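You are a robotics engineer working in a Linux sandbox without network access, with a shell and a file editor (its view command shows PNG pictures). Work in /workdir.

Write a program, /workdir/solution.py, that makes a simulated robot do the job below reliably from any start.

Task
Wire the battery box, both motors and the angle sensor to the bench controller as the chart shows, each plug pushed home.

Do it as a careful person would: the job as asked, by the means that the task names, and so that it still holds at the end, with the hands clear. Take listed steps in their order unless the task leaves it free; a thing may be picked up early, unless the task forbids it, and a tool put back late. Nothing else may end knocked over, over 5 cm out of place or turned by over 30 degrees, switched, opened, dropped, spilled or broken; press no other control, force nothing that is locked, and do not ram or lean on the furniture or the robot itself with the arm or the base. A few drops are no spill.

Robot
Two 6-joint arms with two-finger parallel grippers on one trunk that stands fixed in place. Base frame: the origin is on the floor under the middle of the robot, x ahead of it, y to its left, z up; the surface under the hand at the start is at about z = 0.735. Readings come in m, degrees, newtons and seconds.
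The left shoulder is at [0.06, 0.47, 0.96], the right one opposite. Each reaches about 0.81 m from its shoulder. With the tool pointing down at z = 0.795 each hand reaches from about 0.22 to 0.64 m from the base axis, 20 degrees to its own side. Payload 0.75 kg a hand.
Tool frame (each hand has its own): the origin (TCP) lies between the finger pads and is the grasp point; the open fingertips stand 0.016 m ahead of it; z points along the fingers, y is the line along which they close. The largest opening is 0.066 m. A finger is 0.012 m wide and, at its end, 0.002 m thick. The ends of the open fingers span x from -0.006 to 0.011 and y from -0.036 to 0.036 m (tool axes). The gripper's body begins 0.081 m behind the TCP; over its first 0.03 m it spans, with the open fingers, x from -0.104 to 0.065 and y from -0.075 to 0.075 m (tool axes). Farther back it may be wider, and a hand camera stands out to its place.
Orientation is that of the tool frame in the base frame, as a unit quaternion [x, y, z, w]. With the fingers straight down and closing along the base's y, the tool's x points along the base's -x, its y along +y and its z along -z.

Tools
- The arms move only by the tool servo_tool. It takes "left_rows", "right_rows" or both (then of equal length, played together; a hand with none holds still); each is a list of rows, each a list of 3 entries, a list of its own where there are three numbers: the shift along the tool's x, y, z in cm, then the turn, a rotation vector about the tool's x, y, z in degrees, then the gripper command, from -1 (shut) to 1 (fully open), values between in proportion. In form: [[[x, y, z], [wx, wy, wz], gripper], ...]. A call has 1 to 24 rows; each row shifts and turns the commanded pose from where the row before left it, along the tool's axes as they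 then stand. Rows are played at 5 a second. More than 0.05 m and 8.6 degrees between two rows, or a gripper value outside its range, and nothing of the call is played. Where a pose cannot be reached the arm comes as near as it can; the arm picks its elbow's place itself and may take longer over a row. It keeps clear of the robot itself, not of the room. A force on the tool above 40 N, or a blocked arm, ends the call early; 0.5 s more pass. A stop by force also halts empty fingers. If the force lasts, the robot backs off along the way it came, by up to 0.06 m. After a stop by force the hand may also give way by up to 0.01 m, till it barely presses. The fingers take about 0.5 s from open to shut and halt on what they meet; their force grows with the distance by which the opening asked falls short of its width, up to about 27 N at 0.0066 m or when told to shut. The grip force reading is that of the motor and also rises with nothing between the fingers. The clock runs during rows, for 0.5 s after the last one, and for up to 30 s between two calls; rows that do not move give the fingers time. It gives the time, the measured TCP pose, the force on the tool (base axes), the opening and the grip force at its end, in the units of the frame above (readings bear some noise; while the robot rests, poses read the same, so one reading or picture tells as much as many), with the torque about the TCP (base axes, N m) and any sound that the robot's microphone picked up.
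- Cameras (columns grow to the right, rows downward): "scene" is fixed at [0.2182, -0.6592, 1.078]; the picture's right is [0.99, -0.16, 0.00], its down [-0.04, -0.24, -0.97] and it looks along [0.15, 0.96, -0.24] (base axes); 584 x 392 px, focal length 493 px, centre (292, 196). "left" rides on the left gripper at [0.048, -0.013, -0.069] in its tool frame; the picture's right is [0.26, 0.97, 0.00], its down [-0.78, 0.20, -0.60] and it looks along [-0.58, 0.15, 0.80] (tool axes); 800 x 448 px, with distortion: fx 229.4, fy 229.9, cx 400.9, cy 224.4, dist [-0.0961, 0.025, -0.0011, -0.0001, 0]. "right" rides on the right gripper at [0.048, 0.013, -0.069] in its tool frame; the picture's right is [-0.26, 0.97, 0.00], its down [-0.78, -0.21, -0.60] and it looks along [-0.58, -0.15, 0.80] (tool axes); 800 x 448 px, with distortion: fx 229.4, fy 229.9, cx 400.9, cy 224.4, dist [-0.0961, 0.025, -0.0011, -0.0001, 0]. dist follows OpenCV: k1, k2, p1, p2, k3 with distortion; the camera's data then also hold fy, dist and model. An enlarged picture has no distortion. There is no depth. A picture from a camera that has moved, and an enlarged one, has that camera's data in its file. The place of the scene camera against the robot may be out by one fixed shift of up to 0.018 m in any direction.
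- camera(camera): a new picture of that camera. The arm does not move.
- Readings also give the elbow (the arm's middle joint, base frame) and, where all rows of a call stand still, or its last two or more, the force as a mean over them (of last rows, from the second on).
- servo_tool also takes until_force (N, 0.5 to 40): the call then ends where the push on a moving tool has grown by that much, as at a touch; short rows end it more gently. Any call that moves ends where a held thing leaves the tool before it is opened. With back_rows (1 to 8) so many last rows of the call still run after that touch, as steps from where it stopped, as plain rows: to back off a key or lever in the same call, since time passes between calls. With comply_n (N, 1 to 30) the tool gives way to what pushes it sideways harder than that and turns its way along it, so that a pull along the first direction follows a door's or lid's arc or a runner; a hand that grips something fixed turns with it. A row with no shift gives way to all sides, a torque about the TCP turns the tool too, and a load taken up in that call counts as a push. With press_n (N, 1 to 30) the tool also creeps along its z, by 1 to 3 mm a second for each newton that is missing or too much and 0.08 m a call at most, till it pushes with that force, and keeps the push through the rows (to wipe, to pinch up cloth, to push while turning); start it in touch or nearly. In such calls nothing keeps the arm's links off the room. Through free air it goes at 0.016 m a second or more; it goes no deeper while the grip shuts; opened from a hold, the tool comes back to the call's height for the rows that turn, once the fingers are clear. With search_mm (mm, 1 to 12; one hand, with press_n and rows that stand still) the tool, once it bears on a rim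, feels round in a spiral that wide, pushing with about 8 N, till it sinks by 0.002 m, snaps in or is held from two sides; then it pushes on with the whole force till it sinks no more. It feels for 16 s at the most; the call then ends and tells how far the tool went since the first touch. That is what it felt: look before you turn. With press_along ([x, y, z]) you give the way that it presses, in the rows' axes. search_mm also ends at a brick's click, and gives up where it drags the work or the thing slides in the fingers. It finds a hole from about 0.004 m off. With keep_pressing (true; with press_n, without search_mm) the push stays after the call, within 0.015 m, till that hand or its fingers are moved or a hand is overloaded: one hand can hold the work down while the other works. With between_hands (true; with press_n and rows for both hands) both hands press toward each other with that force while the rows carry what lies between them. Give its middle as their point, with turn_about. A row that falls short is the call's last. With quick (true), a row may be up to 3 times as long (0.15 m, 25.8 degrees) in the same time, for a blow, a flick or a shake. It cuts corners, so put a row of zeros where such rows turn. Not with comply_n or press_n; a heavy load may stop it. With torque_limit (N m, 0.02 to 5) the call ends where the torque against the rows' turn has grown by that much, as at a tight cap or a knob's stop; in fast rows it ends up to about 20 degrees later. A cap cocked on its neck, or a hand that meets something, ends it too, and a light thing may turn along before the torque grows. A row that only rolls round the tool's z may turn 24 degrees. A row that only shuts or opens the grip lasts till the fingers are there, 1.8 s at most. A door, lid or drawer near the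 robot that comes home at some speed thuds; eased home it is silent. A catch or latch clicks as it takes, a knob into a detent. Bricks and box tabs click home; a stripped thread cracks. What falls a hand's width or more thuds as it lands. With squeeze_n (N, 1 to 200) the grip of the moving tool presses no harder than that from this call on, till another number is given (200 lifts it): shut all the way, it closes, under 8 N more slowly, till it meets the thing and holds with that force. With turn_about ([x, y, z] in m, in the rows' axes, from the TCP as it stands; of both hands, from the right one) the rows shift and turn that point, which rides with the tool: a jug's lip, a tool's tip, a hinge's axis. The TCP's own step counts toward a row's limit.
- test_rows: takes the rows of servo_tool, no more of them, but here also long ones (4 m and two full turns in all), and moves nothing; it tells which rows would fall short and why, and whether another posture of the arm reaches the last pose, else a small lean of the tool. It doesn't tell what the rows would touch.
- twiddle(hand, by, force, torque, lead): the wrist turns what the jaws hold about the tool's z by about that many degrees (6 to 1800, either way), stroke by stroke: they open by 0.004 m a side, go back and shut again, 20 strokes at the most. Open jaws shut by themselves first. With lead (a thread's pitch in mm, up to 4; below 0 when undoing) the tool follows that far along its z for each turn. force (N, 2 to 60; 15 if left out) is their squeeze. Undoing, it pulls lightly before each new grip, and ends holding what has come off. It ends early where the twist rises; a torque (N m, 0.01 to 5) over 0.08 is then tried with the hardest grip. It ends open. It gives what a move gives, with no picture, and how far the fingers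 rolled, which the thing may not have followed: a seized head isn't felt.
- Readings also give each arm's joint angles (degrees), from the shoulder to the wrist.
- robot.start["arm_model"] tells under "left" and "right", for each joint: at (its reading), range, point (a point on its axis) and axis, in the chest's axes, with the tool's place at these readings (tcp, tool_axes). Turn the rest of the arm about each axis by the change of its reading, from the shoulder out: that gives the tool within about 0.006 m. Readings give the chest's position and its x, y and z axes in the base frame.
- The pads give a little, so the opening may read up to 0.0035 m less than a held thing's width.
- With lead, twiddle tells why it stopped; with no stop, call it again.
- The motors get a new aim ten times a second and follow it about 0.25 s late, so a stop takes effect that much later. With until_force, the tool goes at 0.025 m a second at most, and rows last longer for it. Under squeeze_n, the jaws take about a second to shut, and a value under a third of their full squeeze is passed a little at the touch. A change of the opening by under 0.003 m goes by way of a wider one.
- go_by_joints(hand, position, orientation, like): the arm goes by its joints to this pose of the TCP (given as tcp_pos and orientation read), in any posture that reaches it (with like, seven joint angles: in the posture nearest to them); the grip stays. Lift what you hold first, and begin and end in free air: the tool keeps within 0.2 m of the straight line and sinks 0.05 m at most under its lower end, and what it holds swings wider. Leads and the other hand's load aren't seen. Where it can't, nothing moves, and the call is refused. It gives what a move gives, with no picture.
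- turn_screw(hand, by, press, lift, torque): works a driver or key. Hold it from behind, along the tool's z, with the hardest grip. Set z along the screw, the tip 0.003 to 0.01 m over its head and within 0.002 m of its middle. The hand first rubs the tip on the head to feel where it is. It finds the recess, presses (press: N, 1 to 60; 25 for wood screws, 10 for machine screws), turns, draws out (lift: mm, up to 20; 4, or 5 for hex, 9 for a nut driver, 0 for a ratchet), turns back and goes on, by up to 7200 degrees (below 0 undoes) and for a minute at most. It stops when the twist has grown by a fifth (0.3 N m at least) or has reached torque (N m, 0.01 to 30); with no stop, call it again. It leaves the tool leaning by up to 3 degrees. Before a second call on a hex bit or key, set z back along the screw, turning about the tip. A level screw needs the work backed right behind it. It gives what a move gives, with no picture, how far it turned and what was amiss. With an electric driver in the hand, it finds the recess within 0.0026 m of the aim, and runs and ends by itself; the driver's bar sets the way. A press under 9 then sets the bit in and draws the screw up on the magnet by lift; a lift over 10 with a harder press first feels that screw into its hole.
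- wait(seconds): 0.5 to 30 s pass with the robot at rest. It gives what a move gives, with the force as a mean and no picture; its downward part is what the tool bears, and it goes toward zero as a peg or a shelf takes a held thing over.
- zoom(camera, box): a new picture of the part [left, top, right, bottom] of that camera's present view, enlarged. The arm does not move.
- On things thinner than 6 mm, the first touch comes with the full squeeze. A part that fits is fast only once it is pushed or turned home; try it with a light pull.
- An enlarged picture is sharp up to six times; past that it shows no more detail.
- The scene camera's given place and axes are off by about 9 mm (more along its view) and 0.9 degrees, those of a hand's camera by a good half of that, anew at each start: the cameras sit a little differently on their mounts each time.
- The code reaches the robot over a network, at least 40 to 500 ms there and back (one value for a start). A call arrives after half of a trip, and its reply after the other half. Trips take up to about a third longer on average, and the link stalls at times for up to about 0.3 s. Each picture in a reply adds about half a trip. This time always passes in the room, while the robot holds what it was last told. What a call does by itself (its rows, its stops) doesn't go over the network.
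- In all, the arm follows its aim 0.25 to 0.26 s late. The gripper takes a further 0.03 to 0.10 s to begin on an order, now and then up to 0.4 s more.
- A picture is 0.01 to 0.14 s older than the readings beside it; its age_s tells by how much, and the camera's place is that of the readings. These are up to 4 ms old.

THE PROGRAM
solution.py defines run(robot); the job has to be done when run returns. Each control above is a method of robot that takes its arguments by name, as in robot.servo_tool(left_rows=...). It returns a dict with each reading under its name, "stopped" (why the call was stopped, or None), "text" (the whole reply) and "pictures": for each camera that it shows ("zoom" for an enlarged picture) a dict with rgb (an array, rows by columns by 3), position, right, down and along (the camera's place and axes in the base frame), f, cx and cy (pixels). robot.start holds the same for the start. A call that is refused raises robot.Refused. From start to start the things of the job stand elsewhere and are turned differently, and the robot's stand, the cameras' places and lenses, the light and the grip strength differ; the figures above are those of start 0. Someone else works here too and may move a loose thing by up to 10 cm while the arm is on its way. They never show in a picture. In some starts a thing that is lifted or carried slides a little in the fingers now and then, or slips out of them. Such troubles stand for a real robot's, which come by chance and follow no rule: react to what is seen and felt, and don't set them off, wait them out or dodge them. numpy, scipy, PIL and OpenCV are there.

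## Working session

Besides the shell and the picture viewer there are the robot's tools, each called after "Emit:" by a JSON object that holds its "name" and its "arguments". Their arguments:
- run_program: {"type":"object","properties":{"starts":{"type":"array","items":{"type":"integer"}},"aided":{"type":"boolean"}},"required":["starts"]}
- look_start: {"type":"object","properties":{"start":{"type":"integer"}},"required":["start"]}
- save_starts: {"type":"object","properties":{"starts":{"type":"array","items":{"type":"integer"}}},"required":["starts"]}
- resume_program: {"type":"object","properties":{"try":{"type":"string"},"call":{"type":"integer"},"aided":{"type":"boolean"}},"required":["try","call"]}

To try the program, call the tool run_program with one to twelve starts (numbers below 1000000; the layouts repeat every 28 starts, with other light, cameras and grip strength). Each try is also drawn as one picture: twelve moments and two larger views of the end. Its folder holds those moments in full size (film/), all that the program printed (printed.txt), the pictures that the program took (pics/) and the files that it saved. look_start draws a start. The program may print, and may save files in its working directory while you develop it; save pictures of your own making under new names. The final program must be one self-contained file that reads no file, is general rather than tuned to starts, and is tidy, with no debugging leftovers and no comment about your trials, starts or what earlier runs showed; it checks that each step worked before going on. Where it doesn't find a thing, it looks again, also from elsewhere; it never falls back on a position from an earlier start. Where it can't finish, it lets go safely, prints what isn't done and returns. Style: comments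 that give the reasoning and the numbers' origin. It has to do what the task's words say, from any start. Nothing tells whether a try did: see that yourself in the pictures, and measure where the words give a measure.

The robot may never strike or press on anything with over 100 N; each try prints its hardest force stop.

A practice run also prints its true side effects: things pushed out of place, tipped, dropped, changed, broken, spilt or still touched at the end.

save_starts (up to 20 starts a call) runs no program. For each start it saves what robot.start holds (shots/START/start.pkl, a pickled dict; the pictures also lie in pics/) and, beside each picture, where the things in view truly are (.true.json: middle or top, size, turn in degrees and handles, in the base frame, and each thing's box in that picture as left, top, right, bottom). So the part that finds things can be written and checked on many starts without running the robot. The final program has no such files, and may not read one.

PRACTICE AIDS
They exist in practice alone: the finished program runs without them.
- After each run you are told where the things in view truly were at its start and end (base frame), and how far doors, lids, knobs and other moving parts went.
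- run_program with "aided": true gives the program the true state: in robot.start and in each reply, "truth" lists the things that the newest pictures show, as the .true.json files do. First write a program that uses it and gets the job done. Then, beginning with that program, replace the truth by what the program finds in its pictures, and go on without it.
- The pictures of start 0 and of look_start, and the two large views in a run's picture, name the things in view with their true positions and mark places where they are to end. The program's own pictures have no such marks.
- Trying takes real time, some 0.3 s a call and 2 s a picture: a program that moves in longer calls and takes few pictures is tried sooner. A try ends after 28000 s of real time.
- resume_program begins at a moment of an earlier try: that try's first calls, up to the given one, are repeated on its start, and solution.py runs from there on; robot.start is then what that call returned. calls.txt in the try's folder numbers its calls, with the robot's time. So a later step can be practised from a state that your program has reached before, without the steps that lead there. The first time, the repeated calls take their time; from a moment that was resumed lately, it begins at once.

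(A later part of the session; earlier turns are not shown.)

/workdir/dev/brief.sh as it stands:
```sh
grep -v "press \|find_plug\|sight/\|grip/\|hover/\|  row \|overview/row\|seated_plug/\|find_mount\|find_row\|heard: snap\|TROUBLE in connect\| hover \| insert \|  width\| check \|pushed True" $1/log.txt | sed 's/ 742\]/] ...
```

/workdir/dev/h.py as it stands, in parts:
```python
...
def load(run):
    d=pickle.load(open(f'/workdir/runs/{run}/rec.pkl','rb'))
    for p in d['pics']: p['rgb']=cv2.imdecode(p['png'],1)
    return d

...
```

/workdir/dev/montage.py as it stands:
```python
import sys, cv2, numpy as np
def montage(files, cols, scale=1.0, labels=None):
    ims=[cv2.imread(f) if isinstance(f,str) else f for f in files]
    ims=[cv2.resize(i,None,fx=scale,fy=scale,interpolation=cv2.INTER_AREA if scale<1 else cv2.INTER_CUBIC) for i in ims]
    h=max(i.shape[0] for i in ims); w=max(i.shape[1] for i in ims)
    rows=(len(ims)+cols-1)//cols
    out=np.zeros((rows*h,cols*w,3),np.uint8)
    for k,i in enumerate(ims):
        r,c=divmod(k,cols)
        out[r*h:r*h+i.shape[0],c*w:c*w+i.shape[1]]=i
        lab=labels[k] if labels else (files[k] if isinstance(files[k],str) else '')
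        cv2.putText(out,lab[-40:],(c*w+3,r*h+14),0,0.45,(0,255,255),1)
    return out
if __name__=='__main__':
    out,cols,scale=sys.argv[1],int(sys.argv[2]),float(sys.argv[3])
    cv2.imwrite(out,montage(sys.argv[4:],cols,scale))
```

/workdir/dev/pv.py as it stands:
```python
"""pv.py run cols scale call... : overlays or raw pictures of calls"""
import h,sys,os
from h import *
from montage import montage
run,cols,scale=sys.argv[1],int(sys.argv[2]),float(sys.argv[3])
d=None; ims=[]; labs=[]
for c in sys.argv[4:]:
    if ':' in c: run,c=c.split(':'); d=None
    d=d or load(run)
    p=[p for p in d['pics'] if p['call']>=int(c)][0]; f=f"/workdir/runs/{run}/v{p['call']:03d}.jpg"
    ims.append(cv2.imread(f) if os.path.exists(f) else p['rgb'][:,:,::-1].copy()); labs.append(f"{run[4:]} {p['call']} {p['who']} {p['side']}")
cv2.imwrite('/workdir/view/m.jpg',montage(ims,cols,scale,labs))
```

```bash
cd /workdir/dev; cat p4_arm.py
```

```text
# ---------------------------------------------------------------- one arm

OPEN = 0.066

# Joints from the waist to the wrist's roll. Friction holds each one still till its aim is SLACK ahead of it;
# STIFFNESS (N m a radian) is the motor's torque over that lead. Both were measured from the readings.
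SLACK = np.array([0.3, 0.55, 0.35, 0.1, 0.1, 0.3]) * DEG
STIFFNESS = np.array([55, 265, 210, 20, 130, 10])


class Arm:
    """Moves are planned in joint angles, so that friction can be made up for joint by joint.

    The angles q are the true ones as far as known: the readings plus the offsets that the camera has shown.
    """

    def __init__(self, robot, side):
        self.robot, self.side = robot, side
        self.outward = 1 if side == 'left' else -1
        start, model = robot.start, robot.start['arm_model'][side]
        chest = pose(np.transpose(start['chest axes']), start['chest position'])
        self.joints = [i for i, (low, high) in enumerate(model['range']) if high > low]
        self.model_angles = np.array(model['at'])[self.joints] * DEG
        self.model_points = apply(chest, np.array(model['point'])[self.joints])
        self.model_axes = unit(np.array(model['axis'])[self.joints] @ chest[:3, :3].T)
        self.model_tool = chest @ pose(Rotation.from_matrix(np.transpose(model['tool_axes'])).as_matrix(), model['tcp'])
        shoulder, elbow, wrist = self.model_points[[1, 2, 4]]
        self.reach = np.linalg.norm(elbow - shoulder) + np.linalg.norm(wrist - elbow)
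        self.offsets = np.zeros(6)
        self.lead = np.zeros(6)  # of the aim over the reading, in the middle of the slack
        self.opening = OPEN
        self.read(start)
        self.aim = self.reading
        self.view = start['pictures'][side]
        self.mount = inv(self.T) @ camera_pose(self.view)

    def kinematics(self, q):
        """The tool's pose and the Jacobian."""
        T, axes, points = np.eye(4), [], []
        for axis, point, angle in zip(self.model_axes, self.model_points, q - self.model_angles):
            axes.append(T[:3, :3] @ axis)
            points.append(apply(T, point))
            R = rot(axis * angle)
            T = T @ pose(R, point - R @ point)
        T = T @ self.model_tool
        return T, np.vstack([np.cross(axes, T[:3, 3] - points).T, np.transpose(axes)])

    def angles_for(self, T, q=None):
        """Joint angles for a pose, near q or else with the elbow up; None where it is out of reach."""
        if q is None:
            x, y, z = apply(T, [0, 0, -0.2]) - self.model_points[1]  # from the shoulder to the wrist
            if np.linalg.norm([x, y, z]) > self.reach:
                return None
            waist = -self.outward * np.arctan2(y, x)
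            q = np.array([waist, 25 * DEG, 95 * DEG, 0, 60 * DEG, waist])
        for _ in range(30):
            there, J = self.kinematics(q)
            error = gap(there, T)
            if np.abs(error).max() < 1e-6:
                return q
            step = np.linalg.solve(J.T @ J + 1e-6 * np.eye(6), J.T @ error)
            q = q + step / max(1, np.abs(step).max() / 0.3)
        return None

    def reach_for(self, T, q=None):
        """Joint angles for a pose that has to be reached."""
        q = self.angles_for(T, q)
        if q is None:
            raise Trouble(f'a pose is out of reach of the {self.side} arm')
        return q

    def ease(self, T):
        """Degrees to spare before the elbow or the wrist is too straight or a joint is near its end, and
        millimetres before the gripper comes too near the robot's stand: the least of these."""
        q = self.angles_for(T)
        if q is None:
            return -90
        _, shoulder, elbow, forearm, wrist, roll = (q - self.offsets) / DEG
        x, _, z = apply(T, [-0.02, 0, -0.07])  # the bound on this point is fitted to answers of test_rows
        return min(2 * (67 - shoulder), elbow - 25, 165 - elbow, 130 - abs(forearm), wrist - 12, 120 - wrist, 165 - abs(roll),
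                   (x + 0.3 * (z - TABLE) - 0.287) / MM)

    @property
    def q(self):
        return self.reading + self.offsets

    @property
    def T(self):
        return self.kinematics(self.q)[0]

    def call(self, control, **arguments):
        try:
            return getattr(self.robot, control)(**arguments)
        except self.robot.Refused as refusal:
            raise Trouble(f'{control} was refused for the {self.side} arm: {refusal}') from refusal

    def read(self, reply):
        # The joint readings are rounded to 0.1 degrees, a millimetre at the tool; its pose is read finer.
        tool = pose(Rotation.from_quat(reply[self.side + '_orientation']).as_matrix(), reply[self.side + '_tcp_pos'])
        rounded = np.array(reply[self.side + '_joint angles'])[self.joints] * DEG
        exact = self.angles_for(tool, rounded)
        self.reading = rounded if exact is None else exact
        self.width = reply[self.side + '_width']
        self.force = np.array(reply[self.side + '_wrist_force'])

    def play(self, aims, rest=1, motion=None):
        """One row for each of these aims of the motors, then rest rows that stand still. Gives the reply's text."""
        grip = 2 * self.opening / OPEN - 1
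        poses = [self.kinematics(aim)[0] for aim in [self.aim] + aims + aims[-1:] * rest]
        steps = [gap(np.eye(4), inv(a) @ b) for a, b in zip(poses, poses[1:])]
        rows = [[(100 * step[:3]).tolist(), (step[3:] / DEG).tolist(), grip] for step in steps]
        before, text = self.reading, ''
        for first in range(0, len(rows), 24):
            reply = self.call('servo_tool', **{self.side + '_rows': rows[first:first + 24]})
            self.read(reply)
            text += reply['text']
            if reply['stopped'] or 'out of reach' in reply['text']:
                # After that the rows count from where the tool has got to.
                self.aim = self.reading
                raise Trouble(f"the {self.side} arm was stopped: {reply['stopped'] or 'out of reach'}")
        self.aim = aims[-1]
        moved, ahead = self.reading - before if motion is None else motion, self.aim - self.reading
        self.lead = np.where(np.abs(moved) > 0.15 * DEG, ahead - np.sign(moved) * SLACK, np.clip(self.lead, ahead - SLACK, ahead + SLACK))
        return text

    def aim_for(self, q, motion):
        """The aim that brings the joints to q while they turn in the sense of motion."""
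        return q - self.offsets + self.lead + SLACK * np.clip(motion / (0.1 * DEG), -1, 1)

    def move(self, *poses, stride=0.035):
        """Go through the poses, at most stride and 7 degrees a row, straight in the joint angles."""
        aims, q = [self.aim], self.q
        for T in poses:
            goal = self.reach_for(T)
            a, b = self.aim_for(q, goal - q), self.aim_for(goal, goal - q)
            way = [self.kinematics(a + (b - a) * share)[0] for share in np.linspace(0, 1, 5)]
            longest = np.max([np.linalg.norm(gap(A, B).reshape(2, 3), axis=1) for A, B in zip(way, way[1:])], 0)
            count = int(4 * max(longest / [stride, 7 * DEG])) + 1
            # The first aim only takes up the slack, so that all joints set off together.
            aims += self.between(aims[-1], a) + [a + (b - a) * k / count for k in range(1, count + 1)]
            q, motion = goal, goal - q
        self.play(aims[1:], motion=motion if len(poses) > 1 else None)

    def travel(self, T, *then, stride=0.035):
        """Go to T on a nearly straight line, and on through the further poses."""
        start = self.T
        way = gap(start, T)
        shares = np.linspace(0, 1, int(np.linalg.norm(way[:3]) / 0.08) + 2)[1:-1]
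        stops = [pose(rot(share * way[3:]) @ start[:3, :3], start[:3, 3] + share * way[:3]) for share in shares]
        self.move(*[stop for stop in stops if self.ease(stop) > 0], T, *then, stride=stride)

    def press(self, T, ahead, force, rows=2):
        """Aim at pose T, on the way to pose ahead, and so much beyond it that the tool gives that force (base axes)."""
        q = self.reach_for(T, self.q)
        aim = self.aim_for(q, self.reach_for(ahead, q) - self.q) + self.kinematics(q)[1][:3].T @ force / STIFFNESS
        lead = self.lead
        text = self.play(self.between(self.aim, aim, rows))
        if np.any(force):
            self.lead = lead
        return text

    def between(self, a, b, least=1):
        count = max(least, int(np.abs(b - a).max() / (2 * DEG)) + 1)
        return [a + (b - a) * k / count for k in range(1, count + 1)]

    def settle(self, T, tolerance, tries=4):
        """Go to T, and make up for what is still missing. Friction alone reads as up to 5 N from below."""
        for _ in range(tries):
            lead = self.lead
            self.move(T, stride=0.012)
            if self.force[2] > 10 and self.T[2, 3] > T[2, 3] + 2 * MM:
                self.lead = lead
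                raise Trouble(f'the {self.side} hand has come down on something')
            if np.linalg.norm(gap(self.T, T)[:3]) < tolerance:
                break

    def set_opening(self, opening):
        self.opening = opening
        self.play([self.aim], rest=3)

    def look(self, points=None, fingers=(-1, 1)):
        """A picture, enlarged (up to the six times that are sharp) on the given points of the tool's frame."""
        if points is None:
            data = self.call('camera', camera=self.side)['pictures'][self.side]
        else:
            whole = Picture(self.view, self.mount)
            pixels = np.clip(whole.project(points), 0, whole.size)
            half = whole.size / 2 * np.clip(((np.ptp(pixels, axis=0) + 20) / whole.size).max(), 1 / 6, 1)
            middle = np.clip((pixels.min(0) + pixels.max(0)) / 2, half, whole.size - half)
            box = [int(round(v)) for v in np.r_[middle - half, middle + half]]
            data = self.call('zoom', camera=self.side, box=box)['pictures']['zoom']
        return Picture(data, self.mount).without_fingers(self.width, fingers)
```

```bash
cd /workdir/dev; sh brief.sh ../runs/032_start98 150 | head -14; echo; sed -n 1,60p ../runs/032_start98/log.txt | grep -A22 "connect" | cut -c1-140 | head -30; python pv.py 032_start109 3 0.6 325 327 330
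```

```text
[18] survey -> red[[348 166 739]@12, [325 269 740]@12] yellow[[376 -73 740]@-21, [412  24 741]@-20] blue[[418 121 740]@8, [404 224 740]@8] green[[ 358
[18] connect [412  24 741]@-20 winch motor None
[30]    ! stopped in row 1 (left hand): the held thing left the tool 
[47] survey -> red[[347 166 738]@12, [324 269 741]@13] yellow[[374 -74 741]@-21, [405  23 741]@-22] blue[[418 121 739]@8, [404 224 738]@8] green[[ 356
[47] connect [324 269 741]@13 battery box None
[88] survey -> red[[359 164 739]@-33] yellow[[378 -73 740]@-21, [408  22 741]@-23] blue[[422 119 740]@7, [409 223 739]@5] green[[ 358 -239  741]@-11, 
[88] connect [359 164 739]@-33 PWR None
[127] survey -> yellow[[379 -73 739]@-21, [409  21 741]@-22] blue[[424 118 738]@3, [410 223 739]@5] green[[ 360 -238  740]@-11, [ 379 -135  740]@-10] 
[127] connect [424 118 738]@3 catch motor 0.000
[127]   place [405  78]@-30
[137] lay_down left [405  78]@-30
[152] survey -> yellow[[379 -73 739]@-21, [409  21 740]@-22] blue[[404  79 740]@-19, [409 223 740]@6] green[[ 360 -238  739]@-10, [ 378 -135  740]@-10
[152] connect [409 223 740]@6 A None
[200] survey -> yellow[[379 -73 739]@-21, [410  20 741]@-22] blue[[403  75 740]@1] green[[ 360 -238  740]@-10, [ 378 -134  740]@-10] cpu 61

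[18] connect [412  24 741]@-20 winch motor None
[18] hover left yellow [412  24 741]@-20 0.209
[20]   hover/plug: 131/132 change [ 2.1 -6.2  4.9  0.2  1.9  0.3]
[23]   grip/plug: 117/129 change [ 0.5  0.2  0.   0.5 -1.6  0.1]
[27]      press shut 0.015 [410  18 762]@160 F [ 1.1 -1.  -0.6]
[27]   width 0.015 held off [ 0.1  0.  -0.3  0.  -0.2  0. ] F [ 1.1 -1.  -0.6]
[29] insert left winch motor
[30]    ! stopped in row 1 (left hand): the held thing left the tool; the commanded pose is now the measured one ['stopped in row 1 (left ha
[30] TROUBLE in insert the left arm was stopped: stopped in row 1 (left hand): the held thing left the tool; the commanded pose is now the m
[30] TROUBLE in connect the left arm was stopped: stopped in row 1 (left hand): the held thing left the tool; the commanded pose is now the 
[35]   overview/row: 365/366 change [ 1.1  0.5  0.7 -0.  -0.8  0.1]
[37]   overview/row: 439/447 change [-0.1 -2.3 -0.6  0.7 -0.  -0.1]
[38]   find_plug/plug: 132/134 change [ 1.2 -0.  -1.1  3.7  0.1 -2.4]
[39]   find_plug/plug: 123/134 change [ 2.1 -0.5 -4.3 -3.6  0.6 -3.3]
[40]   find_plug/plug: 135/136 change [-1.9  0.9 -1.5  1.9 -0.  -5.8]
[41]   find_plug/plug: 120/129 change [ 1.5 -0.4 -1.3  1.1  1.3 -6.6]
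[42]   find_plug/plug: 115/131 change [ 1.3  1.1 -2.6  0.3  2.4  7.9]
[42]   find_plug/plug: 104/130 change [ 1.4 -1.   2.5 -3.1 -0.7 -0.5]
[42]   find_plug/plug: 117/131 change [ 1.2  1.3 -2.7  2.   7.6  6.3]
[42]   find_plug/plug: 111/127 change [  4.8  -0.8  -8.9 -12.4  15.8   5. ]
[43]   find_plug/plug: 128/133 change [ 3.3 -0.4 -3.6  1.2  0.2 -6.7]
[44]   find_plug/plug: 119/133 change [ 1.  -0.1 -1.9 -0.5  1.3  5.1]
[44]   find_plug/plug: 106/132 change [-0.   0.  -0.  -0.1 -0.3  0.2]
[44]   find_plug/plug: 124/133 change [ 2.8  1.4 -7.2 -0.8  2.4  5.3]
[44]   find_plug/plug: 120/134 change [  4.9   3.  -12.4   3.1  -0.5  -9.9]
[45]   find_plug/plug: 127/134 change [-0.4  0.7 -1.9  0.4  1.5  5.3]
[47] survey -> red[[347 166 738]@12, [324 269 741]@13] yellow[[374 -74 741]@-21, [405  23 741]@-22] blue[[418 121 739]@8, [404 224 738]@8] g
[47] connect [324 269 741]@13 battery box None
[47] hover left red [324 269 741]@13 0.140
[49]   hover/plug: 127/132 change [ 5.7 -5.6  2.9 -1.8  1.2  0.6]
```

View /workdir/view/m.jpg

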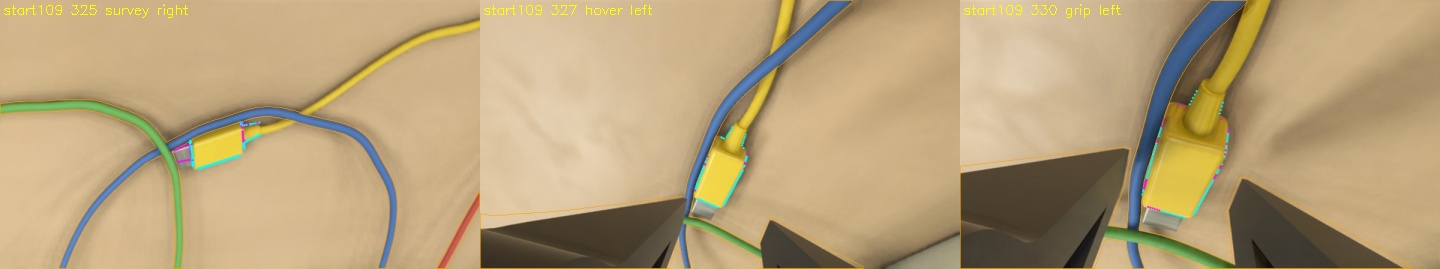

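Emit:
{"name": "run_program", "arguments": {"starts": [114,116,119,120,122,123,124,128,129,132,133,134], "aided": true}}

```text
start 114: the program ran to its end; ended at 545 s after 394 calls; force stops 0; side effects: none; picture: runs/033_start114/film.png
truly, at the start (base frame, m): red lead middle [0.246, 0.214, 0.738]; red plug middle [0.317, 0.298, 0.742], turned -66.0 degrees; red plug middle [0.363, 0.207, 0.742], turned -70.0 degrees; yellow lead middle [0.28, -0.038, 0.738]; yellow plug middle [0.392, -0.005, 0.742], turned -100.0 degrees; yellow plug middle [0.373, -0.108, 0.742], turned -100.0 degrees; blue lead middle [0.314, 0.113, 0.738]; blue plug middle [0.411, 0.048, 0.742], turned -96.0 degrees; blue plug middle [0.424, 0.152, 0.742], turned -98.0 degrees; green lead middle [0.301, -0.175, 0.738]; green plug middle [0.36, -0.275, 0.742], turned -123.0 degrees; green plug middle [0.417, -0.188, 0.742], turned -123.0 degrees; fork post middle [0.354, 0.505, 0.8], turned -90.0 degrees
truly, at the end (base frame, m): red lead middle [0.374, 0.193, 0.75]; red plug middle [0.469, 0.285, 0.765], turned -90.0 degrees; red plug middle [0.469, 0.1, 0.765], turned -90.0 degrees; yellow lead middle [0.371, 0.109, 0.749]; yellow plug middle [0.471, 0.185, 0.765], turned -89.0 degrees; yellow plug middle [0.471, 0.033, 0.765], turned -91.0 degrees; blue lead middle [0.38, -0.044, 0.75]; blue plug middle [0.471, -0.155, 0.765], turned -90.0 degrees; blue plug middle [0.471, 0.066, 0.765], turned -90.0 degrees; green lead middle [0.374, -0.162, 0.748]; green plug middle [0.471, -0.255, 0.765], turned -91.0 degrees; green plug middle [0.471, -0.07, 0.765], turned -91.0 degrees; fork post middle [0.354, 0.505, 0.8], turned -90.0 degrees
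All eight plugs are home.

start 116: the program ran to its end; ended at 740 s after 486 calls; force stops 1, the hardest at 40 N; side effects: none; picture: runs/033_start116/film.png
truly, at the start (base frame, m): red lead middle [0.384, 0.321, 0.738]; red plug middle [0.494, 0.356, 0.742], turned -100.0 degrees; red plug middle [0.476, 0.253, 0.742], turned -100.0 degrees; yellow lead middle [0.326, -0.067, 0.738]; yellow plug middle [0.435, -0.025, 0.742], turned -96.0 degrees; yellow plug middle [0.425, -0.129, 0.742], turned -96.0 degrees; blue lead middle [0.344, 0.111, 0.738]; blue plug middle [0.427, 0.03, 0.742], turned -108.0 degrees; blue plug middle [0.459, 0.129, 0.742], turned -108.0 degrees; green lead middle [0.377, -0.304, 0.738]; green plug middle [0.492, -0.322, 0.742], turned -72.0 degrees; green plug middle [0.46, -0.223, 0.742], turned -72.0 degrees
truly, at the end (base frame, m): red lead middle [0.424, 0.192, 0.75]; red plug middle [0.519, 0.285, 0.766], turned -90.0 degrees; red plug middle [0.52, 0.1, 0.765], turned -90.0 degrees; yellow lead middle [0.424, 0.095, 0.751]; yellow plug middle [0.521, 0.185, 0.765], turned -89.0 degrees; yellow plug middle [0.521, 0.032, 0.765], turned -90.0 degrees; blue lead middle [0.429, -0.046, 0.751]; blue plug middle [0.521, -0.155, 0.765], turned -90.0 degrees; blue plug middle [0.521, 0.065, 0.765], turned -88.0 degrees; green lead middle [0.424, -0.163, 0.748]; green plug middle [0.522, -0.255, 0.765], turned -90.0 degrees; green plug middle [0.521, -0.07, 0.765], turned -89.0 degrees; fork post middle [0.404, 0.505, 0.8], turned -90.0 degrees
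While drawing back, the right arm was stopped: stopped in row 4 (right hand): the force on the tool passed its limit at 40 N (the readings are from after the stop); the commanded pose is now the measured one.
Trying again: the yellow plug does not lie where it was seen.
Trying again: the yellow plug does not lie where it was seen.
All eight plugs are home.

start 119: the program ran to its end; ended at 725 s after 394 calls; force stops 0; side effects: none; picture: runs/033_start119/film.png
truly, at the start (base frame, m): red lead middle [0.265, 0.284, 0.738]; red plug middle [0.373, 0.317, 0.742], turned -95.0 degrees; red plug middle [0.36, 0.229, 0.742], turned -94.0 degrees; yellow lead middle [0.283, -0.11, 0.738]; yellow plug middle [0.357, -0.021, 0.742], turned -67.0 degrees; yellow plug middle [0.399, -0.117, 0.742], turned -66.0 degrees; blue lead middle [0.282, 0.15, 0.738]; blue plug middle [0.339, 0.051, 0.742], turned -122.0 degrees; blue plug middle [0.399, 0.136, 0.742], turned -125.0 degrees; green lead middle [0.287, -0.284, 0.738]; green plug middle [0.398, -0.318, 0.742], turned -81.0 degrees; green plug middle [0.381, -0.216, 0.742], turned -81.0 degrees; fork post middle [0.354, 0.505, 0.8], turned -90.0 degrees; throwing ball middle [0.354, 0.577, 0.769], turned 90.0 degrees
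truly, at the end (base frame, m): red lead middle [0.374, 0.192, 0.75]; red plug middle [0.469, 0.285, 0.765], turned -91.0 degrees; red plug middle [0.469, 0.1, 0.765], turned -90.0 degrees; yellow lead middle [0.371, 0.109, 0.749]; yellow plug middle [0.471, 0.185, 0.765], turned -90.0 degrees; yellow plug middle [0.471, 0.032, 0.765], turned -90.0 degrees; blue lead middle [0.38, -0.044, 0.75]; blue plug middle [0.471, -0.155, 0.765], turned -91.0 degrees; blue plug middle [0.471, 0.067, 0.765], turned -91.0 degrees; green lead middle [0.374, -0.163, 0.748]; green plug middle [0.472, -0.255, 0.765], turned -90.0 degrees; green plug middle [0.471, -0.07, 0.765], turned -90.0 degrees; fork post middle [0.354, 0.505, 0.8], turned -90.0 degrees
All eight plugs are home.

start 120: the program ran to its end; ended at 730 s after 534 calls; force stops 0; side effects: none; picture: runs/033_start120/film.png
truly, at the start (base frame, m): red lead middle [0.356, 0.291, 0.738]; red plug middle [0.47, 0.284, 0.742], turned -120.0 degrees; red plug middle [0.418, 0.194, 0.742], turned -120.0 degrees; yellow lead middle [0.372, -0.102, 0.738]; yellow plug middle [0.474, -0.046, 0.742], turned -88.0 degrees; yellow plug middle [0.478, -0.15, 0.742], turned -88.0 degrees; blue lead middle [0.328, 0.062, 0.738]; blue plug middle [0.436, 0.019, 0.742], turned -85.0 degrees; blue plug middle [0.427, 0.123, 0.742], turned -85.0 degrees; green lead middle [0.381, -0.24, 0.738]; green plug middle [0.487, -0.287, 0.742], turned -87.0 degrees; green plug middle [0.482, -0.183, 0.742], turned -88.0 degrees; fork post middle [0.404, 0.505, 0.8], turned -90.0 degrees
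truly, at the end (base frame, m): red lead middle [0.424, 0.193, 0.75]; red plug middle [0.52, 0.285, 0.765], turned -90.0 degrees; red plug middle [0.52, 0.1, 0.765], turned -90.0 degrees; yellow lead middle [0.421, 0.107, 0.749]; yellow plug middle [0.521, 0.185, 0.765], turned -89.0 degrees; yellow plug middle [0.521, 0.032, 0.765], turned -91.0 degrees; blue lead middle [0.43, -0.045, 0.749]; blue plug middle [0.521, -0.155, 0.764], turned -90.0 degrees; blue plug middle [0.521, 0.066, 0.765], turned -89.0 degrees; green lead middle [0.424, -0.163, 0.747]; green plug middle [0.522, -0.255, 0.765], turned -90.0 degrees; green plug middle [0.521, -0.07, 0.764], turned -89.0 degrees
Trying again: the left arm was stopped: stopped in row 2 (left hand): the held thing left the tool; the commanded pose is now the measured one.
All eight plugs are home.

start 122: the program ran to its end; ended at 757 s after 478 calls; force stops 0; side effects: none; picture: runs/033_start122/film.png
truly, at the start (base frame, m): red lead middle [0.306, 0.272, 0.738]; red plug middle [0.429, 0.258, 0.742], turned -121.0 degrees; red plug middle [0.354, 0.176, 0.742], turned -121.0 degrees; yellow lead middle [0.336, -0.013, 0.738]; yellow plug middle [0.44, 0.039, 0.742], turned -90.0 degrees; yellow plug middle [0.44, -0.065, 0.742], turned -90.0 degrees; blue lead middle [0.344, 0.154, 0.738]; blue plug middle [0.45, 0.107, 0.742], turned -88.0 degrees; blue plug middle [0.446, 0.211, 0.742], turned -88.0 degrees; green lead middle [0.284, -0.197, 0.738]; green plug middle [0.4, -0.206, 0.742], turned -68.0 degrees; green plug middle [0.36, -0.11, 0.742], turned -68.0 degrees; fork post middle [0.404, 0.555, 0.8], turned -90.0 degrees
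truly, at the end (base frame, m): red lead middle [0.424, 0.243, 0.749]; red plug middle [0.52, 0.335, 0.765], turned -90.0 degrees; red plug middle [0.52, 0.15, 0.765], turned -90.0 degrees; yellow lead middle [0.421, 0.158, 0.749]; yellow plug middle [0.521, 0.235, 0.765], turned -89.0 degrees; yellow plug middle [0.521, 0.082, 0.765], turned -91.0 degrees; blue lead middle [0.43, 0.008, 0.749]; blue plug middle [0.521, -0.105, 0.765], turned -91.0 degrees; blue plug middle [0.521, 0.116, 0.765], turned -90.0 degrees; green lead middle [0.424, -0.113, 0.747]; green plug middle [0.521, -0.205, 0.764], turned -90.0 degrees; green plug middle [0.521, -0.02, 0.765], turned -90.0 degrees
All eight plugs are home.

start 123: the program ran to its end; ended at 515 s after 376 calls; force stops 0; side effects: none; picture: runs/033_start123/film.png
truly, at the start (base frame, m): red lead middle [0.309, 0.369, 0.738]; red plug middle [0.412, 0.42, 0.742], turned -91.0 degrees; red plug middle [0.411, 0.316, 0.742], turned -91.0 degrees; yellow lead middle [0.334, 0.08, 0.738]; yellow plug middle [0.433, 0.14, 0.742], turned -88.0 degrees; yellow plug middle [0.442, 0.035, 0.742], turned -86.0 degrees; blue lead middle [0.267, 0.055, 0.739]; blue plug middle [0.346, -0.022, 0.742], turned -105.0 degrees; blue plug middle [0.385, 0.063, 0.742], turned -111.0 degrees; green lead middle [0.282, -0.233, 0.738]; green plug middle [0.398, -0.243, 0.742], turned -68.0 degrees; green plug middle [0.36, -0.147, 0.742], turned -68.0 degrees; fork post middle [0.354, 0.555, 0.8], turned -90.0 degrees; wiring chart middle [0.718, 0.102, 0.868], turned -85.0 degrees
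truly, at the end (base frame, m): red lead middle [0.374, 0.244, 0.749]; red plug middle [0.469, 0.335, 0.764], turned -91.0 degrees; red plug middle [0.47, 0.15, 0.765], turned -91.0 degrees; yellow lead middle [0.371, 0.16, 0.748]; yellow plug middle [0.471, 0.235, 0.765], turned -90.0 degrees; yellow plug middle [0.471, 0.082, 0.765], turned -91.0 degrees; blue lead middle [0.38, 0.006, 0.75]; blue plug middle [0.471, -0.105, 0.765], turned -91.0 degrees; blue plug middle [0.471, 0.116, 0.766], turned -89.0 degrees; green lead middle [0.374, -0.113, 0.748]; green plug middle [0.471, -0.205, 0.764], turned -90.0 degrees; green plug middle [0.471, -0.02, 0.765], turned -90.0 degrees
All eight plugs are home.

start 124: the program ran to its end; ended at 802 s after 476 calls; force stops 0; side effects: none; picture: runs/033_start124/film.png
truly, at the start (base frame, m): red lead middle [0.334, 0.389, 0.738]; red plug middle [0.447, 0.411, 0.742], turned -106.0 degrees; red plug middle [0.418, 0.311, 0.742], turned -106.0 degrees; yellow lead middle [0.374, -0.061, 0.738]; yellow plug middle [0.462, 0.016, 0.742], turned -76.0 degrees; yellow plug middle [0.488, -0.085, 0.742], turned -76.0 degrees; blue lead middle [0.36, 0.129, 0.738]; blue plug middle [0.474, 0.108, 0.742], turned -74.0 degrees; blue plug middle [0.445, 0.208, 0.742], turned -74.0 degrees; green lead middle [0.34, -0.182, 0.738]; green plug middle [0.412, -0.273, 0.742], turned -115.0 degrees; green plug middle [0.456, -0.179, 0.742], turned -115.0 degrees
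truly, at the end (base frame, m): red lead middle [0.424, 0.243, 0.749]; red plug middle [0.519, 0.336, 0.764], turned -91.0 degrees; red plug middle [0.519, 0.15, 0.765], turned -91.0 degrees; yellow lead middle [0.421, 0.159, 0.749]; yellow plug middle [0.521, 0.235, 0.765], turned -90.0 degrees; yellow plug middle [0.521, 0.082, 0.765], turned -90.0 degrees; blue lead middle [0.43, 0.006, 0.751]; blue plug middle [0.521, -0.105, 0.765], turned -91.0 degrees; blue plug middle [0.521, 0.116, 0.766], turned -90.0 degrees; green lead middle [0.424, -0.112, 0.748]; green plug middle [0.522, -0.205, 0.765], turned -90.0 degrees; green plug middle [0.521, -0.02, 0.765], turned -90.0 degrees
All eight plugs are home.

start 128: the program ran to its end; ended at 714 s after 443 calls; force stops 0; side effects: none; picture: runs/033_start128/film.png
truly, at the start (base frame, m): red lead middle [0.305, 0.287, 0.738]; red plug middle [0.41, 0.333, 0.742], turned -94.0 degrees; red plug middle [0.403, 0.229, 0.742], turned -94.0 degrees; yellow lead middle [0.306, -0.108, 0.739]; yellow plug middle [0.395, -0.034, 0.742], turned -77.0 degrees; yellow plug middle [0.419, -0.134, 0.742], turned -77.0 degrees; blue lead middle [0.257, 0.104, 0.738]; blue plug middle [0.364, 0.058, 0.742], turned -87.0 degrees; blue plug middle [0.358, 0.162, 0.742], turned -87.0 degrees; green lead middle [0.323, -0.114, 0.738]; green plug middle [0.405, -0.193, 0.742], turned -104.0 degrees; green plug middle [0.443, -0.083, 0.742], turned -100.0 degrees; fork post middle [0.354, 0.505, 0.8], turned -90.0 degrees; wiring chart middle [0.703, 0.023, 0.868], turned -91.0 degrees; throwing ball middle [0.354, 0.577, 0.769], turned 90.0 degrees
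truly, at the end (base frame, m): red lead middle [0.373, 0.191, 0.752]; red plug middle [0.469, 0.285, 0.766], turned -90.0 degrees; red plug middle [0.469, 0.1, 0.765], turned -89.0 degrees; yellow lead middle [0.371, 0.108, 0.749]; yellow plug middle [0.471, 0.185, 0.765], turned -89.0 degrees; yellow plug middle [0.471, 0.032, 0.765], turned -90.0 degrees; blue lead middle [0.379, -0.045, 0.751]; blue plug middle [0.471, -0.155, 0.765], turned -90.0 degrees; blue plug middle [0.471, 0.066, 0.765], turned -89.0 degrees; green lead middle [0.374, -0.162, 0.748]; green plug middle [0.471, -0.255, 0.764], turned -90.0 degrees; green plug middle [0.471, -0.07, 0.765], turned -90.0 degrees; fork post middle [0.354, 0.505, 0.8], turned -90.0 degrees
All eight plugs are home.

start 129: the program ran to its end; ended at 576 s after 377 calls; force stops 0; side effects: none; picture: runs/033_start129/film.png
truly, at the start (base frame, m): red lead middle [0.295, 0.23, 0.738]; red plug middle [0.379, 0.308, 0.742], turned -74.0 degrees; red plug middle [0.408, 0.208, 0.742], turned -74.0 degrees; yellow lead middle [0.306, -0.144, 0.738]; yellow plug middle [0.376, -0.051, 0.742], turned -64.0 degrees; yellow plug middle [0.422, -0.145, 0.742], turned -64.0 degrees; blue lead middle [0.258, 0.034, 0.738]; blue plug middle [0.373, 0.023, 0.742], turned -69.0 degrees; blue plug middle [0.336, 0.12, 0.742], turned -69.0 degrees; green lead middle [0.296, -0.271, 0.738]; green plug middle [0.407, -0.306, 0.742], turned -81.0 degrees; green plug middle [0.39, -0.203, 0.742], turned -81.0 degrees; wiring chart middle [0.742, -0.12, 0.868], turned -81.0 degrees
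truly, at the end (base frame, m): red lead middle [0.374, 0.193, 0.749]; red plug middle [0.47, 0.285, 0.765], turned -90.0 degrees; red plug middle [0.469, 0.1, 0.765], turned -91.0 degrees; yellow lead middle [0.371, 0.107, 0.75]; yellow plug middle [0.471, 0.185, 0.765], turned -90.0 degrees; yellow plug middle [0.471, 0.032, 0.766], turned -90.0 degrees; blue lead middle [0.38, -0.044, 0.749]; blue plug middle [0.471, -0.155, 0.765], turned -90.0 degrees; blue plug middle [0.471, 0.066, 0.765], turned -89.0 degrees; green lead middle [0.374, -0.161, 0.749]; green plug middle [0.472, -0.255, 0.765], turned -91.0 degrees; green plug middle [0.471, -0.07, 0.765], turned -91.0 degrees; fork post middle [0.354, 0.505, 0.8], turned -90.0 degrees
All eight plugs are home.

start 132: the program ran to its end; ended at 506 s after 360 calls; force stops 0; side effects: none; picture: runs/033_start132/film.png
truly, at the start (base frame, m): red lead middle [0.342, 0.21, 0.738]; red plug middle [0.406, 0.306, 0.742], turned -61.0 degrees; red plug middle [0.457, 0.215, 0.742], turned -61.0 degrees; yellow lead middle [0.347, 0.044, 0.738]; yellow plug middle [0.455, 0.086, 0.742], turned -95.0 degrees; yellow plug middle [0.445, -0.018, 0.742], turned -96.0 degrees; blue lead middle [0.328, 0.079, 0.739]; blue plug middle [0.432, 0.038, 0.742], turned -85.0 degrees; blue plug middle [0.431, 0.141, 0.742], turned -82.0 degrees; green lead middle [0.268, -0.19, 0.737]; green plug middle [0.339, -0.283, 0.742], turned -116.0 degrees; green plug middle [0.385, -0.189, 0.742], turned -116.0 degrees; wiring chart middle [0.811, -0.074, 0.868], turned -92.0 degrees
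truly, at the end (base frame, m): red lead middle [0.424, 0.193, 0.75]; red plug middle [0.52, 0.285, 0.765], turned -90.0 degrees; red plug middle [0.519, 0.1, 0.766], turned -90.0 degrees; yellow lead middle [0.421, 0.111, 0.748]; yellow plug middle [0.521, 0.185, 0.765], turned -90.0 degrees; yellow plug middle [0.521, 0.033, 0.765], turned -92.0 degrees; blue lead middle [0.429, -0.044, 0.753]; blue plug middle [0.521, -0.154, 0.765], turned -91.0 degrees; blue plug middle [0.521, 0.066, 0.765], turned -90.0 degrees; green lead middle [0.424, -0.163, 0.749]; green plug middle [0.521, -0.255, 0.765], turned -90.0 degrees; green plug middle [0.521, -0.07, 0.765], turned -90.0 degrees; fork post middle [0.404, 0.505, 0.8], turned -90.0 degrees
All eight plugs are home.

start 133: the program ran to its end; ended at 770 s after 441 calls; force stops 0; side effects: none; picture: runs/033_start133/film.png
truly, at the start (base frame, m): red lead middle [0.383, 0.173, 0.738]; red plug middle [0.489, 0.217, 0.742], turned -95.0 degrees; red plug middle [0.481, 0.114, 0.742], turned -95.0 degrees; yellow lead middle [0.36, -0.163, 0.738]; yellow plug middle [0.462, -0.1, 0.742], turned -80.0 degrees; yellow plug middle [0.466, -0.203, 0.742], turned -83.0 degrees; blue lead middle [0.359, -0.131, 0.739]; blue plug middle [0.488, -0.148, 0.742], turned -79.0 degrees; blue plug middle [0.427, -0.054, 0.742], turned -76.0 degrees; green lead middle [0.279, -0.23, 0.739]; green plug middle [0.374, -0.298, 0.742], turned -98.0 degrees; green plug middle [0.39, -0.193, 0.742], turned -99.0 degrees; fork post middle [0.404, 0.405, 0.8], turned -90.0 degrees
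truly, at the end (base frame, m): red lead middle [0.424, 0.093, 0.749]; red plug middle [0.52, 0.185, 0.765], turned -90.0 degrees; red plug middle [0.519, 0.0, 0.766], turned -91.0 degrees; yellow lead middle [0.421, 0.009, 0.749]; yellow plug middle [0.521, 0.085, 0.765], turned -90.0 degrees; yellow plug middle [0.521, -0.068, 0.765], turned -90.0 degrees; blue lead middle [0.429, -0.143, 0.75]; blue plug middle [0.521, -0.254, 0.765], turned -91.0 degrees; blue plug middle [0.521, -0.034, 0.765], turned -90.0 degrees; green lead middle [0.424, -0.262, 0.749]; green plug middle [0.522, -0.355, 0.765], turned -90.0 degrees; green plug middle [0.521, -0.17, 0.766], turned -91.0 degrees; fork post middle [0.404, 0.405, 0.8], turned -90.0 degrees
All eight plugs are home.

start 134: the program ran to its end; ended at 660 s after 407 calls; force stops 0; side effects: none; picture: runs/033_start134/film.png
truly, at the start (base frame, m): red lead middle [0.312, 0.234, 0.738]; red plug middle [0.403, 0.304, 0.742], turned -79.0 degrees; red plug middle [0.422, 0.202, 0.742], turned -79.0 degrees; yellow lead middle [0.265, -0.175, 0.739]; yellow plug middle [0.313, -0.071, 0.742], turned -54.0 degrees; yellow plug middle [0.381, -0.151, 0.742], turned -50.0 degrees; blue lead middle [0.322, 0.084, 0.738]; blue plug middle [0.418, 0.019, 0.742], turned -98.0 degrees; blue plug middle [0.432, 0.122, 0.742], turned -98.0 degrees; green lead middle [0.245, -0.198, 0.738]; green plug middle [0.291, -0.299, 0.742], turned -130.0 degrees; green plug middle [0.362, -0.227, 0.742], turned -125.0 degrees
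truly, at the end (base frame, m): red lead middle [0.374, 0.143, 0.749]; red plug middle [0.47, 0.235, 0.765], turned -91.0 degrees; red plug middle [0.469, 0.05, 0.765], turned -91.0 degrees; yellow lead middle [0.371, 0.058, 0.749]; yellow plug middle [0.471, 0.135, 0.765], turned -90.0 degrees; yellow plug middle [0.471, -0.018, 0.765], turned -90.0 degrees; blue lead middle [0.38, -0.095, 0.749]; blue plug middle [0.471, -0.205, 0.765], turned -90.0 degrees; blue plug middle [0.471, 0.016, 0.765], turned -90.0 degrees; green lead middle [0.374, -0.212, 0.748]; green plug middle [0.471, -0.305, 0.765], turned -90.0 degrees; green plug middle [0.471, -0.12, 0.765], turned -90.0 degrees; fork post middle [0.354, 0.455, 0.8], turned -90.0 degrees
All eight plugs are home.
```

```bash
cd /workdir/dev; python summ.py '033_*'
```

```text
033_114  win ang cat>-25_ B 2 cat A bat PWR | 394
033_116  win B 2 ang A PWR bat catc_!POP B? B? B cat |+ 486
033_119  win cat>-25_ B 2 ang cat_ cat A PWR bat | 394
033_120  ang win_ win B 2 bat cat A? A PWR |+++ 534
033_122  win ang 2_ 2 cat>0_ B>50_ cat_ B cat A bat PWR |+ 478
033_123  cat win PWR bat 2 ang A B |+ 376
033_124  win cat>-25_ 2 ang B cat_ cat A PWR bat |+ 476
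033_128  cat>0_ win_ win B ang 2 cat A PWR bat |++ 443
033_129  bat A PWR win_ win B cat 2 ang | 377
033_132  2 ang cat A bat win B PWR | 360
033_133  bat PWR ang 2>-200_ cat A>-75_ win_ win A B 2 |+ 441
033_134  ang 2 win_ win cat>-25_ B cat A PWR bat |+ 407
rounds,tugs,relays,pops,troubles,repush,calls [119, 0, 19, 1, 3, 11, 5166]
```

```bash
cd /workdir/dev; sh brief.sh ../runs/033_start116 190 | sed -n '1,60p' | grep -v "seated"
```

```text
[18] survey -> red[[481 255 740]@-8, [498 358 741]@-9] yellow[[ 425 -128  740]@-6, [437 -24 739]@-6] blue[[428  31 740]@-19, [460 131 741]@-18] green[[ 492 -325  739]@17, [ 461 -225  739]@17
[18] connect [437 -24 739]@-6 winch motor None
[58] survey -> red[[479 255 740]@-8, [496 359 740]@-9] yellow[[422 -63 738]@-66] blue[[427  31 740]@-19, [459 131 740]@-18] green[[ 495 -324  739]@17, [ 462 -224  740]@17] b<y cpu 25
[58] connect [422 -63 738]@-66 B None
[98] survey -> red[[481 253 740]@-8, [497 357 741]@-9] blue[[430  33 739]@-18, [462 128 741]@-17] green[[ 495 -325  739]@18, [ 462 -224  740]@17] b<y cpu 33
[98] connect [ 462 -224  740]@17 2 None
[178] survey -> red[[481 256 741]@-8, [498 359 741]@-9] blue[[432  36 739]@-18, [462 131 741]@-18] green[[ 481 -284  740]@-41] b<y cpu 47
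[178] connect [ 481 -284  740]@-41 angle sensor None
[216] survey -> red[[481 255 740]@-8, [498 359 741]@-8] blue[[429  31 740]@-18, [462 130]@-18] b<y cpu 55
[216] connect [462 130]@-18 A None
[251] survey -> red[[483 254 741]@-8, [499 357 741]@-8] blue[[434  22 740]@6] b<y cpu 64
[251] connect [483 254 741]@-8 PWR None
[286] survey -> red[[487 324 739]@43] blue[[433  23 740]@6] b<y y<r cpu 72
[286] connect [487 324 739]@43 battery box None
[323] survey -> blue[[432  25 739]@6] b<y y<r cpu 79
[323] connect [432  25 739]@6 catch motor None
[336]   CAGED
[336]   place [438 -27]@-30
[336] lay_down right [438 -27]@-30
[342]    ! stopped in row 4 (right hand): the force on the tool passed its limit at 40 N (the readings are from after the stop) ['heard: pop', 'stopped in row 4 (right hand): the force on th
[348] survey -> yellow[[399 -96 744]@-89] blue[[451 -25 739]@-28] b<y g<y y<r cpu 86
[348] connect [399 -96 744]@-89 B None
[363] survey -> yellow[[ 393 -100  750]@-91] blue[[448 -28 737]@-28] b<y g<y y<r cpu 94
[363] connect [ 393 -100  750]@-91 B None
[376] survey -> yellow[[405 -88 738]@-88] blue[[452 -21 741]@-27] b<y g<y y<r cpu 106
[376] connect [405 -88 738]@-88 B None
[411] survey -> blue[[450 -27 738]@-28] b<y y<r cpu 113
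[411] connect [450 -27 738]@-28 catch motor None
[486] end 128.155811409
```

```bash
cd /workdir/dev; sed -n '/^\[323\] connect/,/^\[348\] survey/p' ../runs/033_start116/log.txt | cut -c1-150 | head -30; python pv.py 033_start116 3 0.6 $(python - <<'EOF'
import pickle
d=pickle.load(open('/workdir/runs/033_start116/rec.pkl','rb'))
print(*[p['call'] for p in d['pics'] if 320<=p['call']<=348][:9])
EOF
)
```

```text
[323] connect [432  25 739]@6 catch motor None
[323] hover right blue [432  25 739]@6 0.559
[325]   hover/plug: 121/122 change [ 0.4  0.9  1.1 -2.  -2.1 -0.4]
[330]   grip/plug: 51/102 change [ 2.7 -6.4  5.   0.8 -0.3 -2.7]
[330]   grip/plug: 58/104 change [ 2.8 -6.5  4.5  0.3 -2.6 -3.4]
[334]      press shut 0.015 [429  19 759]@-178 F [-0.6 -1.3  0.4]
[334]   width 0.015 held off [ 0.  0. -0.  0. -0.  0.] F [-0.6 -1.3  0.4]
[336]   CAGED
[336]   place [438 -27 742]@-30
[336] lay_down right [438 -27 742]@-30
[342]    ! stopped in row 4 (right hand): the force on the tool passed its limit at 40 N (the readings are from after the stop); the commanded pose is
[345]   overview/row: 169/171 change [ 0.6 -2.7  0.  -0.5 -0.2 -0.1]
[346]   overview/row: 274/276 change [ 3.3  1.6  2.5 -0.5  0.   0.2]
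[347]   find_plug/plug: 85/127 change [-0.2  4.7 -7.2  5.6  2.1  4.2]
[347]   find_plug/plug: 81/128 change [ 0.4 -1.4 -2.8 -1.7 -0.3  0.6]
[347]   find_plug/plug: 104/120 change [ 2.4  2.2 -3.3 14.2 -3.9  1.6]
[347]   find_plug/plug: 101/118 change [  0.3   6.9 -10.7  17.3  -6.7   0.2]
[348]   find_plug/plug: 129/133 change [-0.7  2.1 -3.  -0.6  0.2  1.9]
[348] survey -> yellow[[399 -96 744]@-89] blue[[451 -25 739]@-28] b<y g<y y<r cpu 86
```

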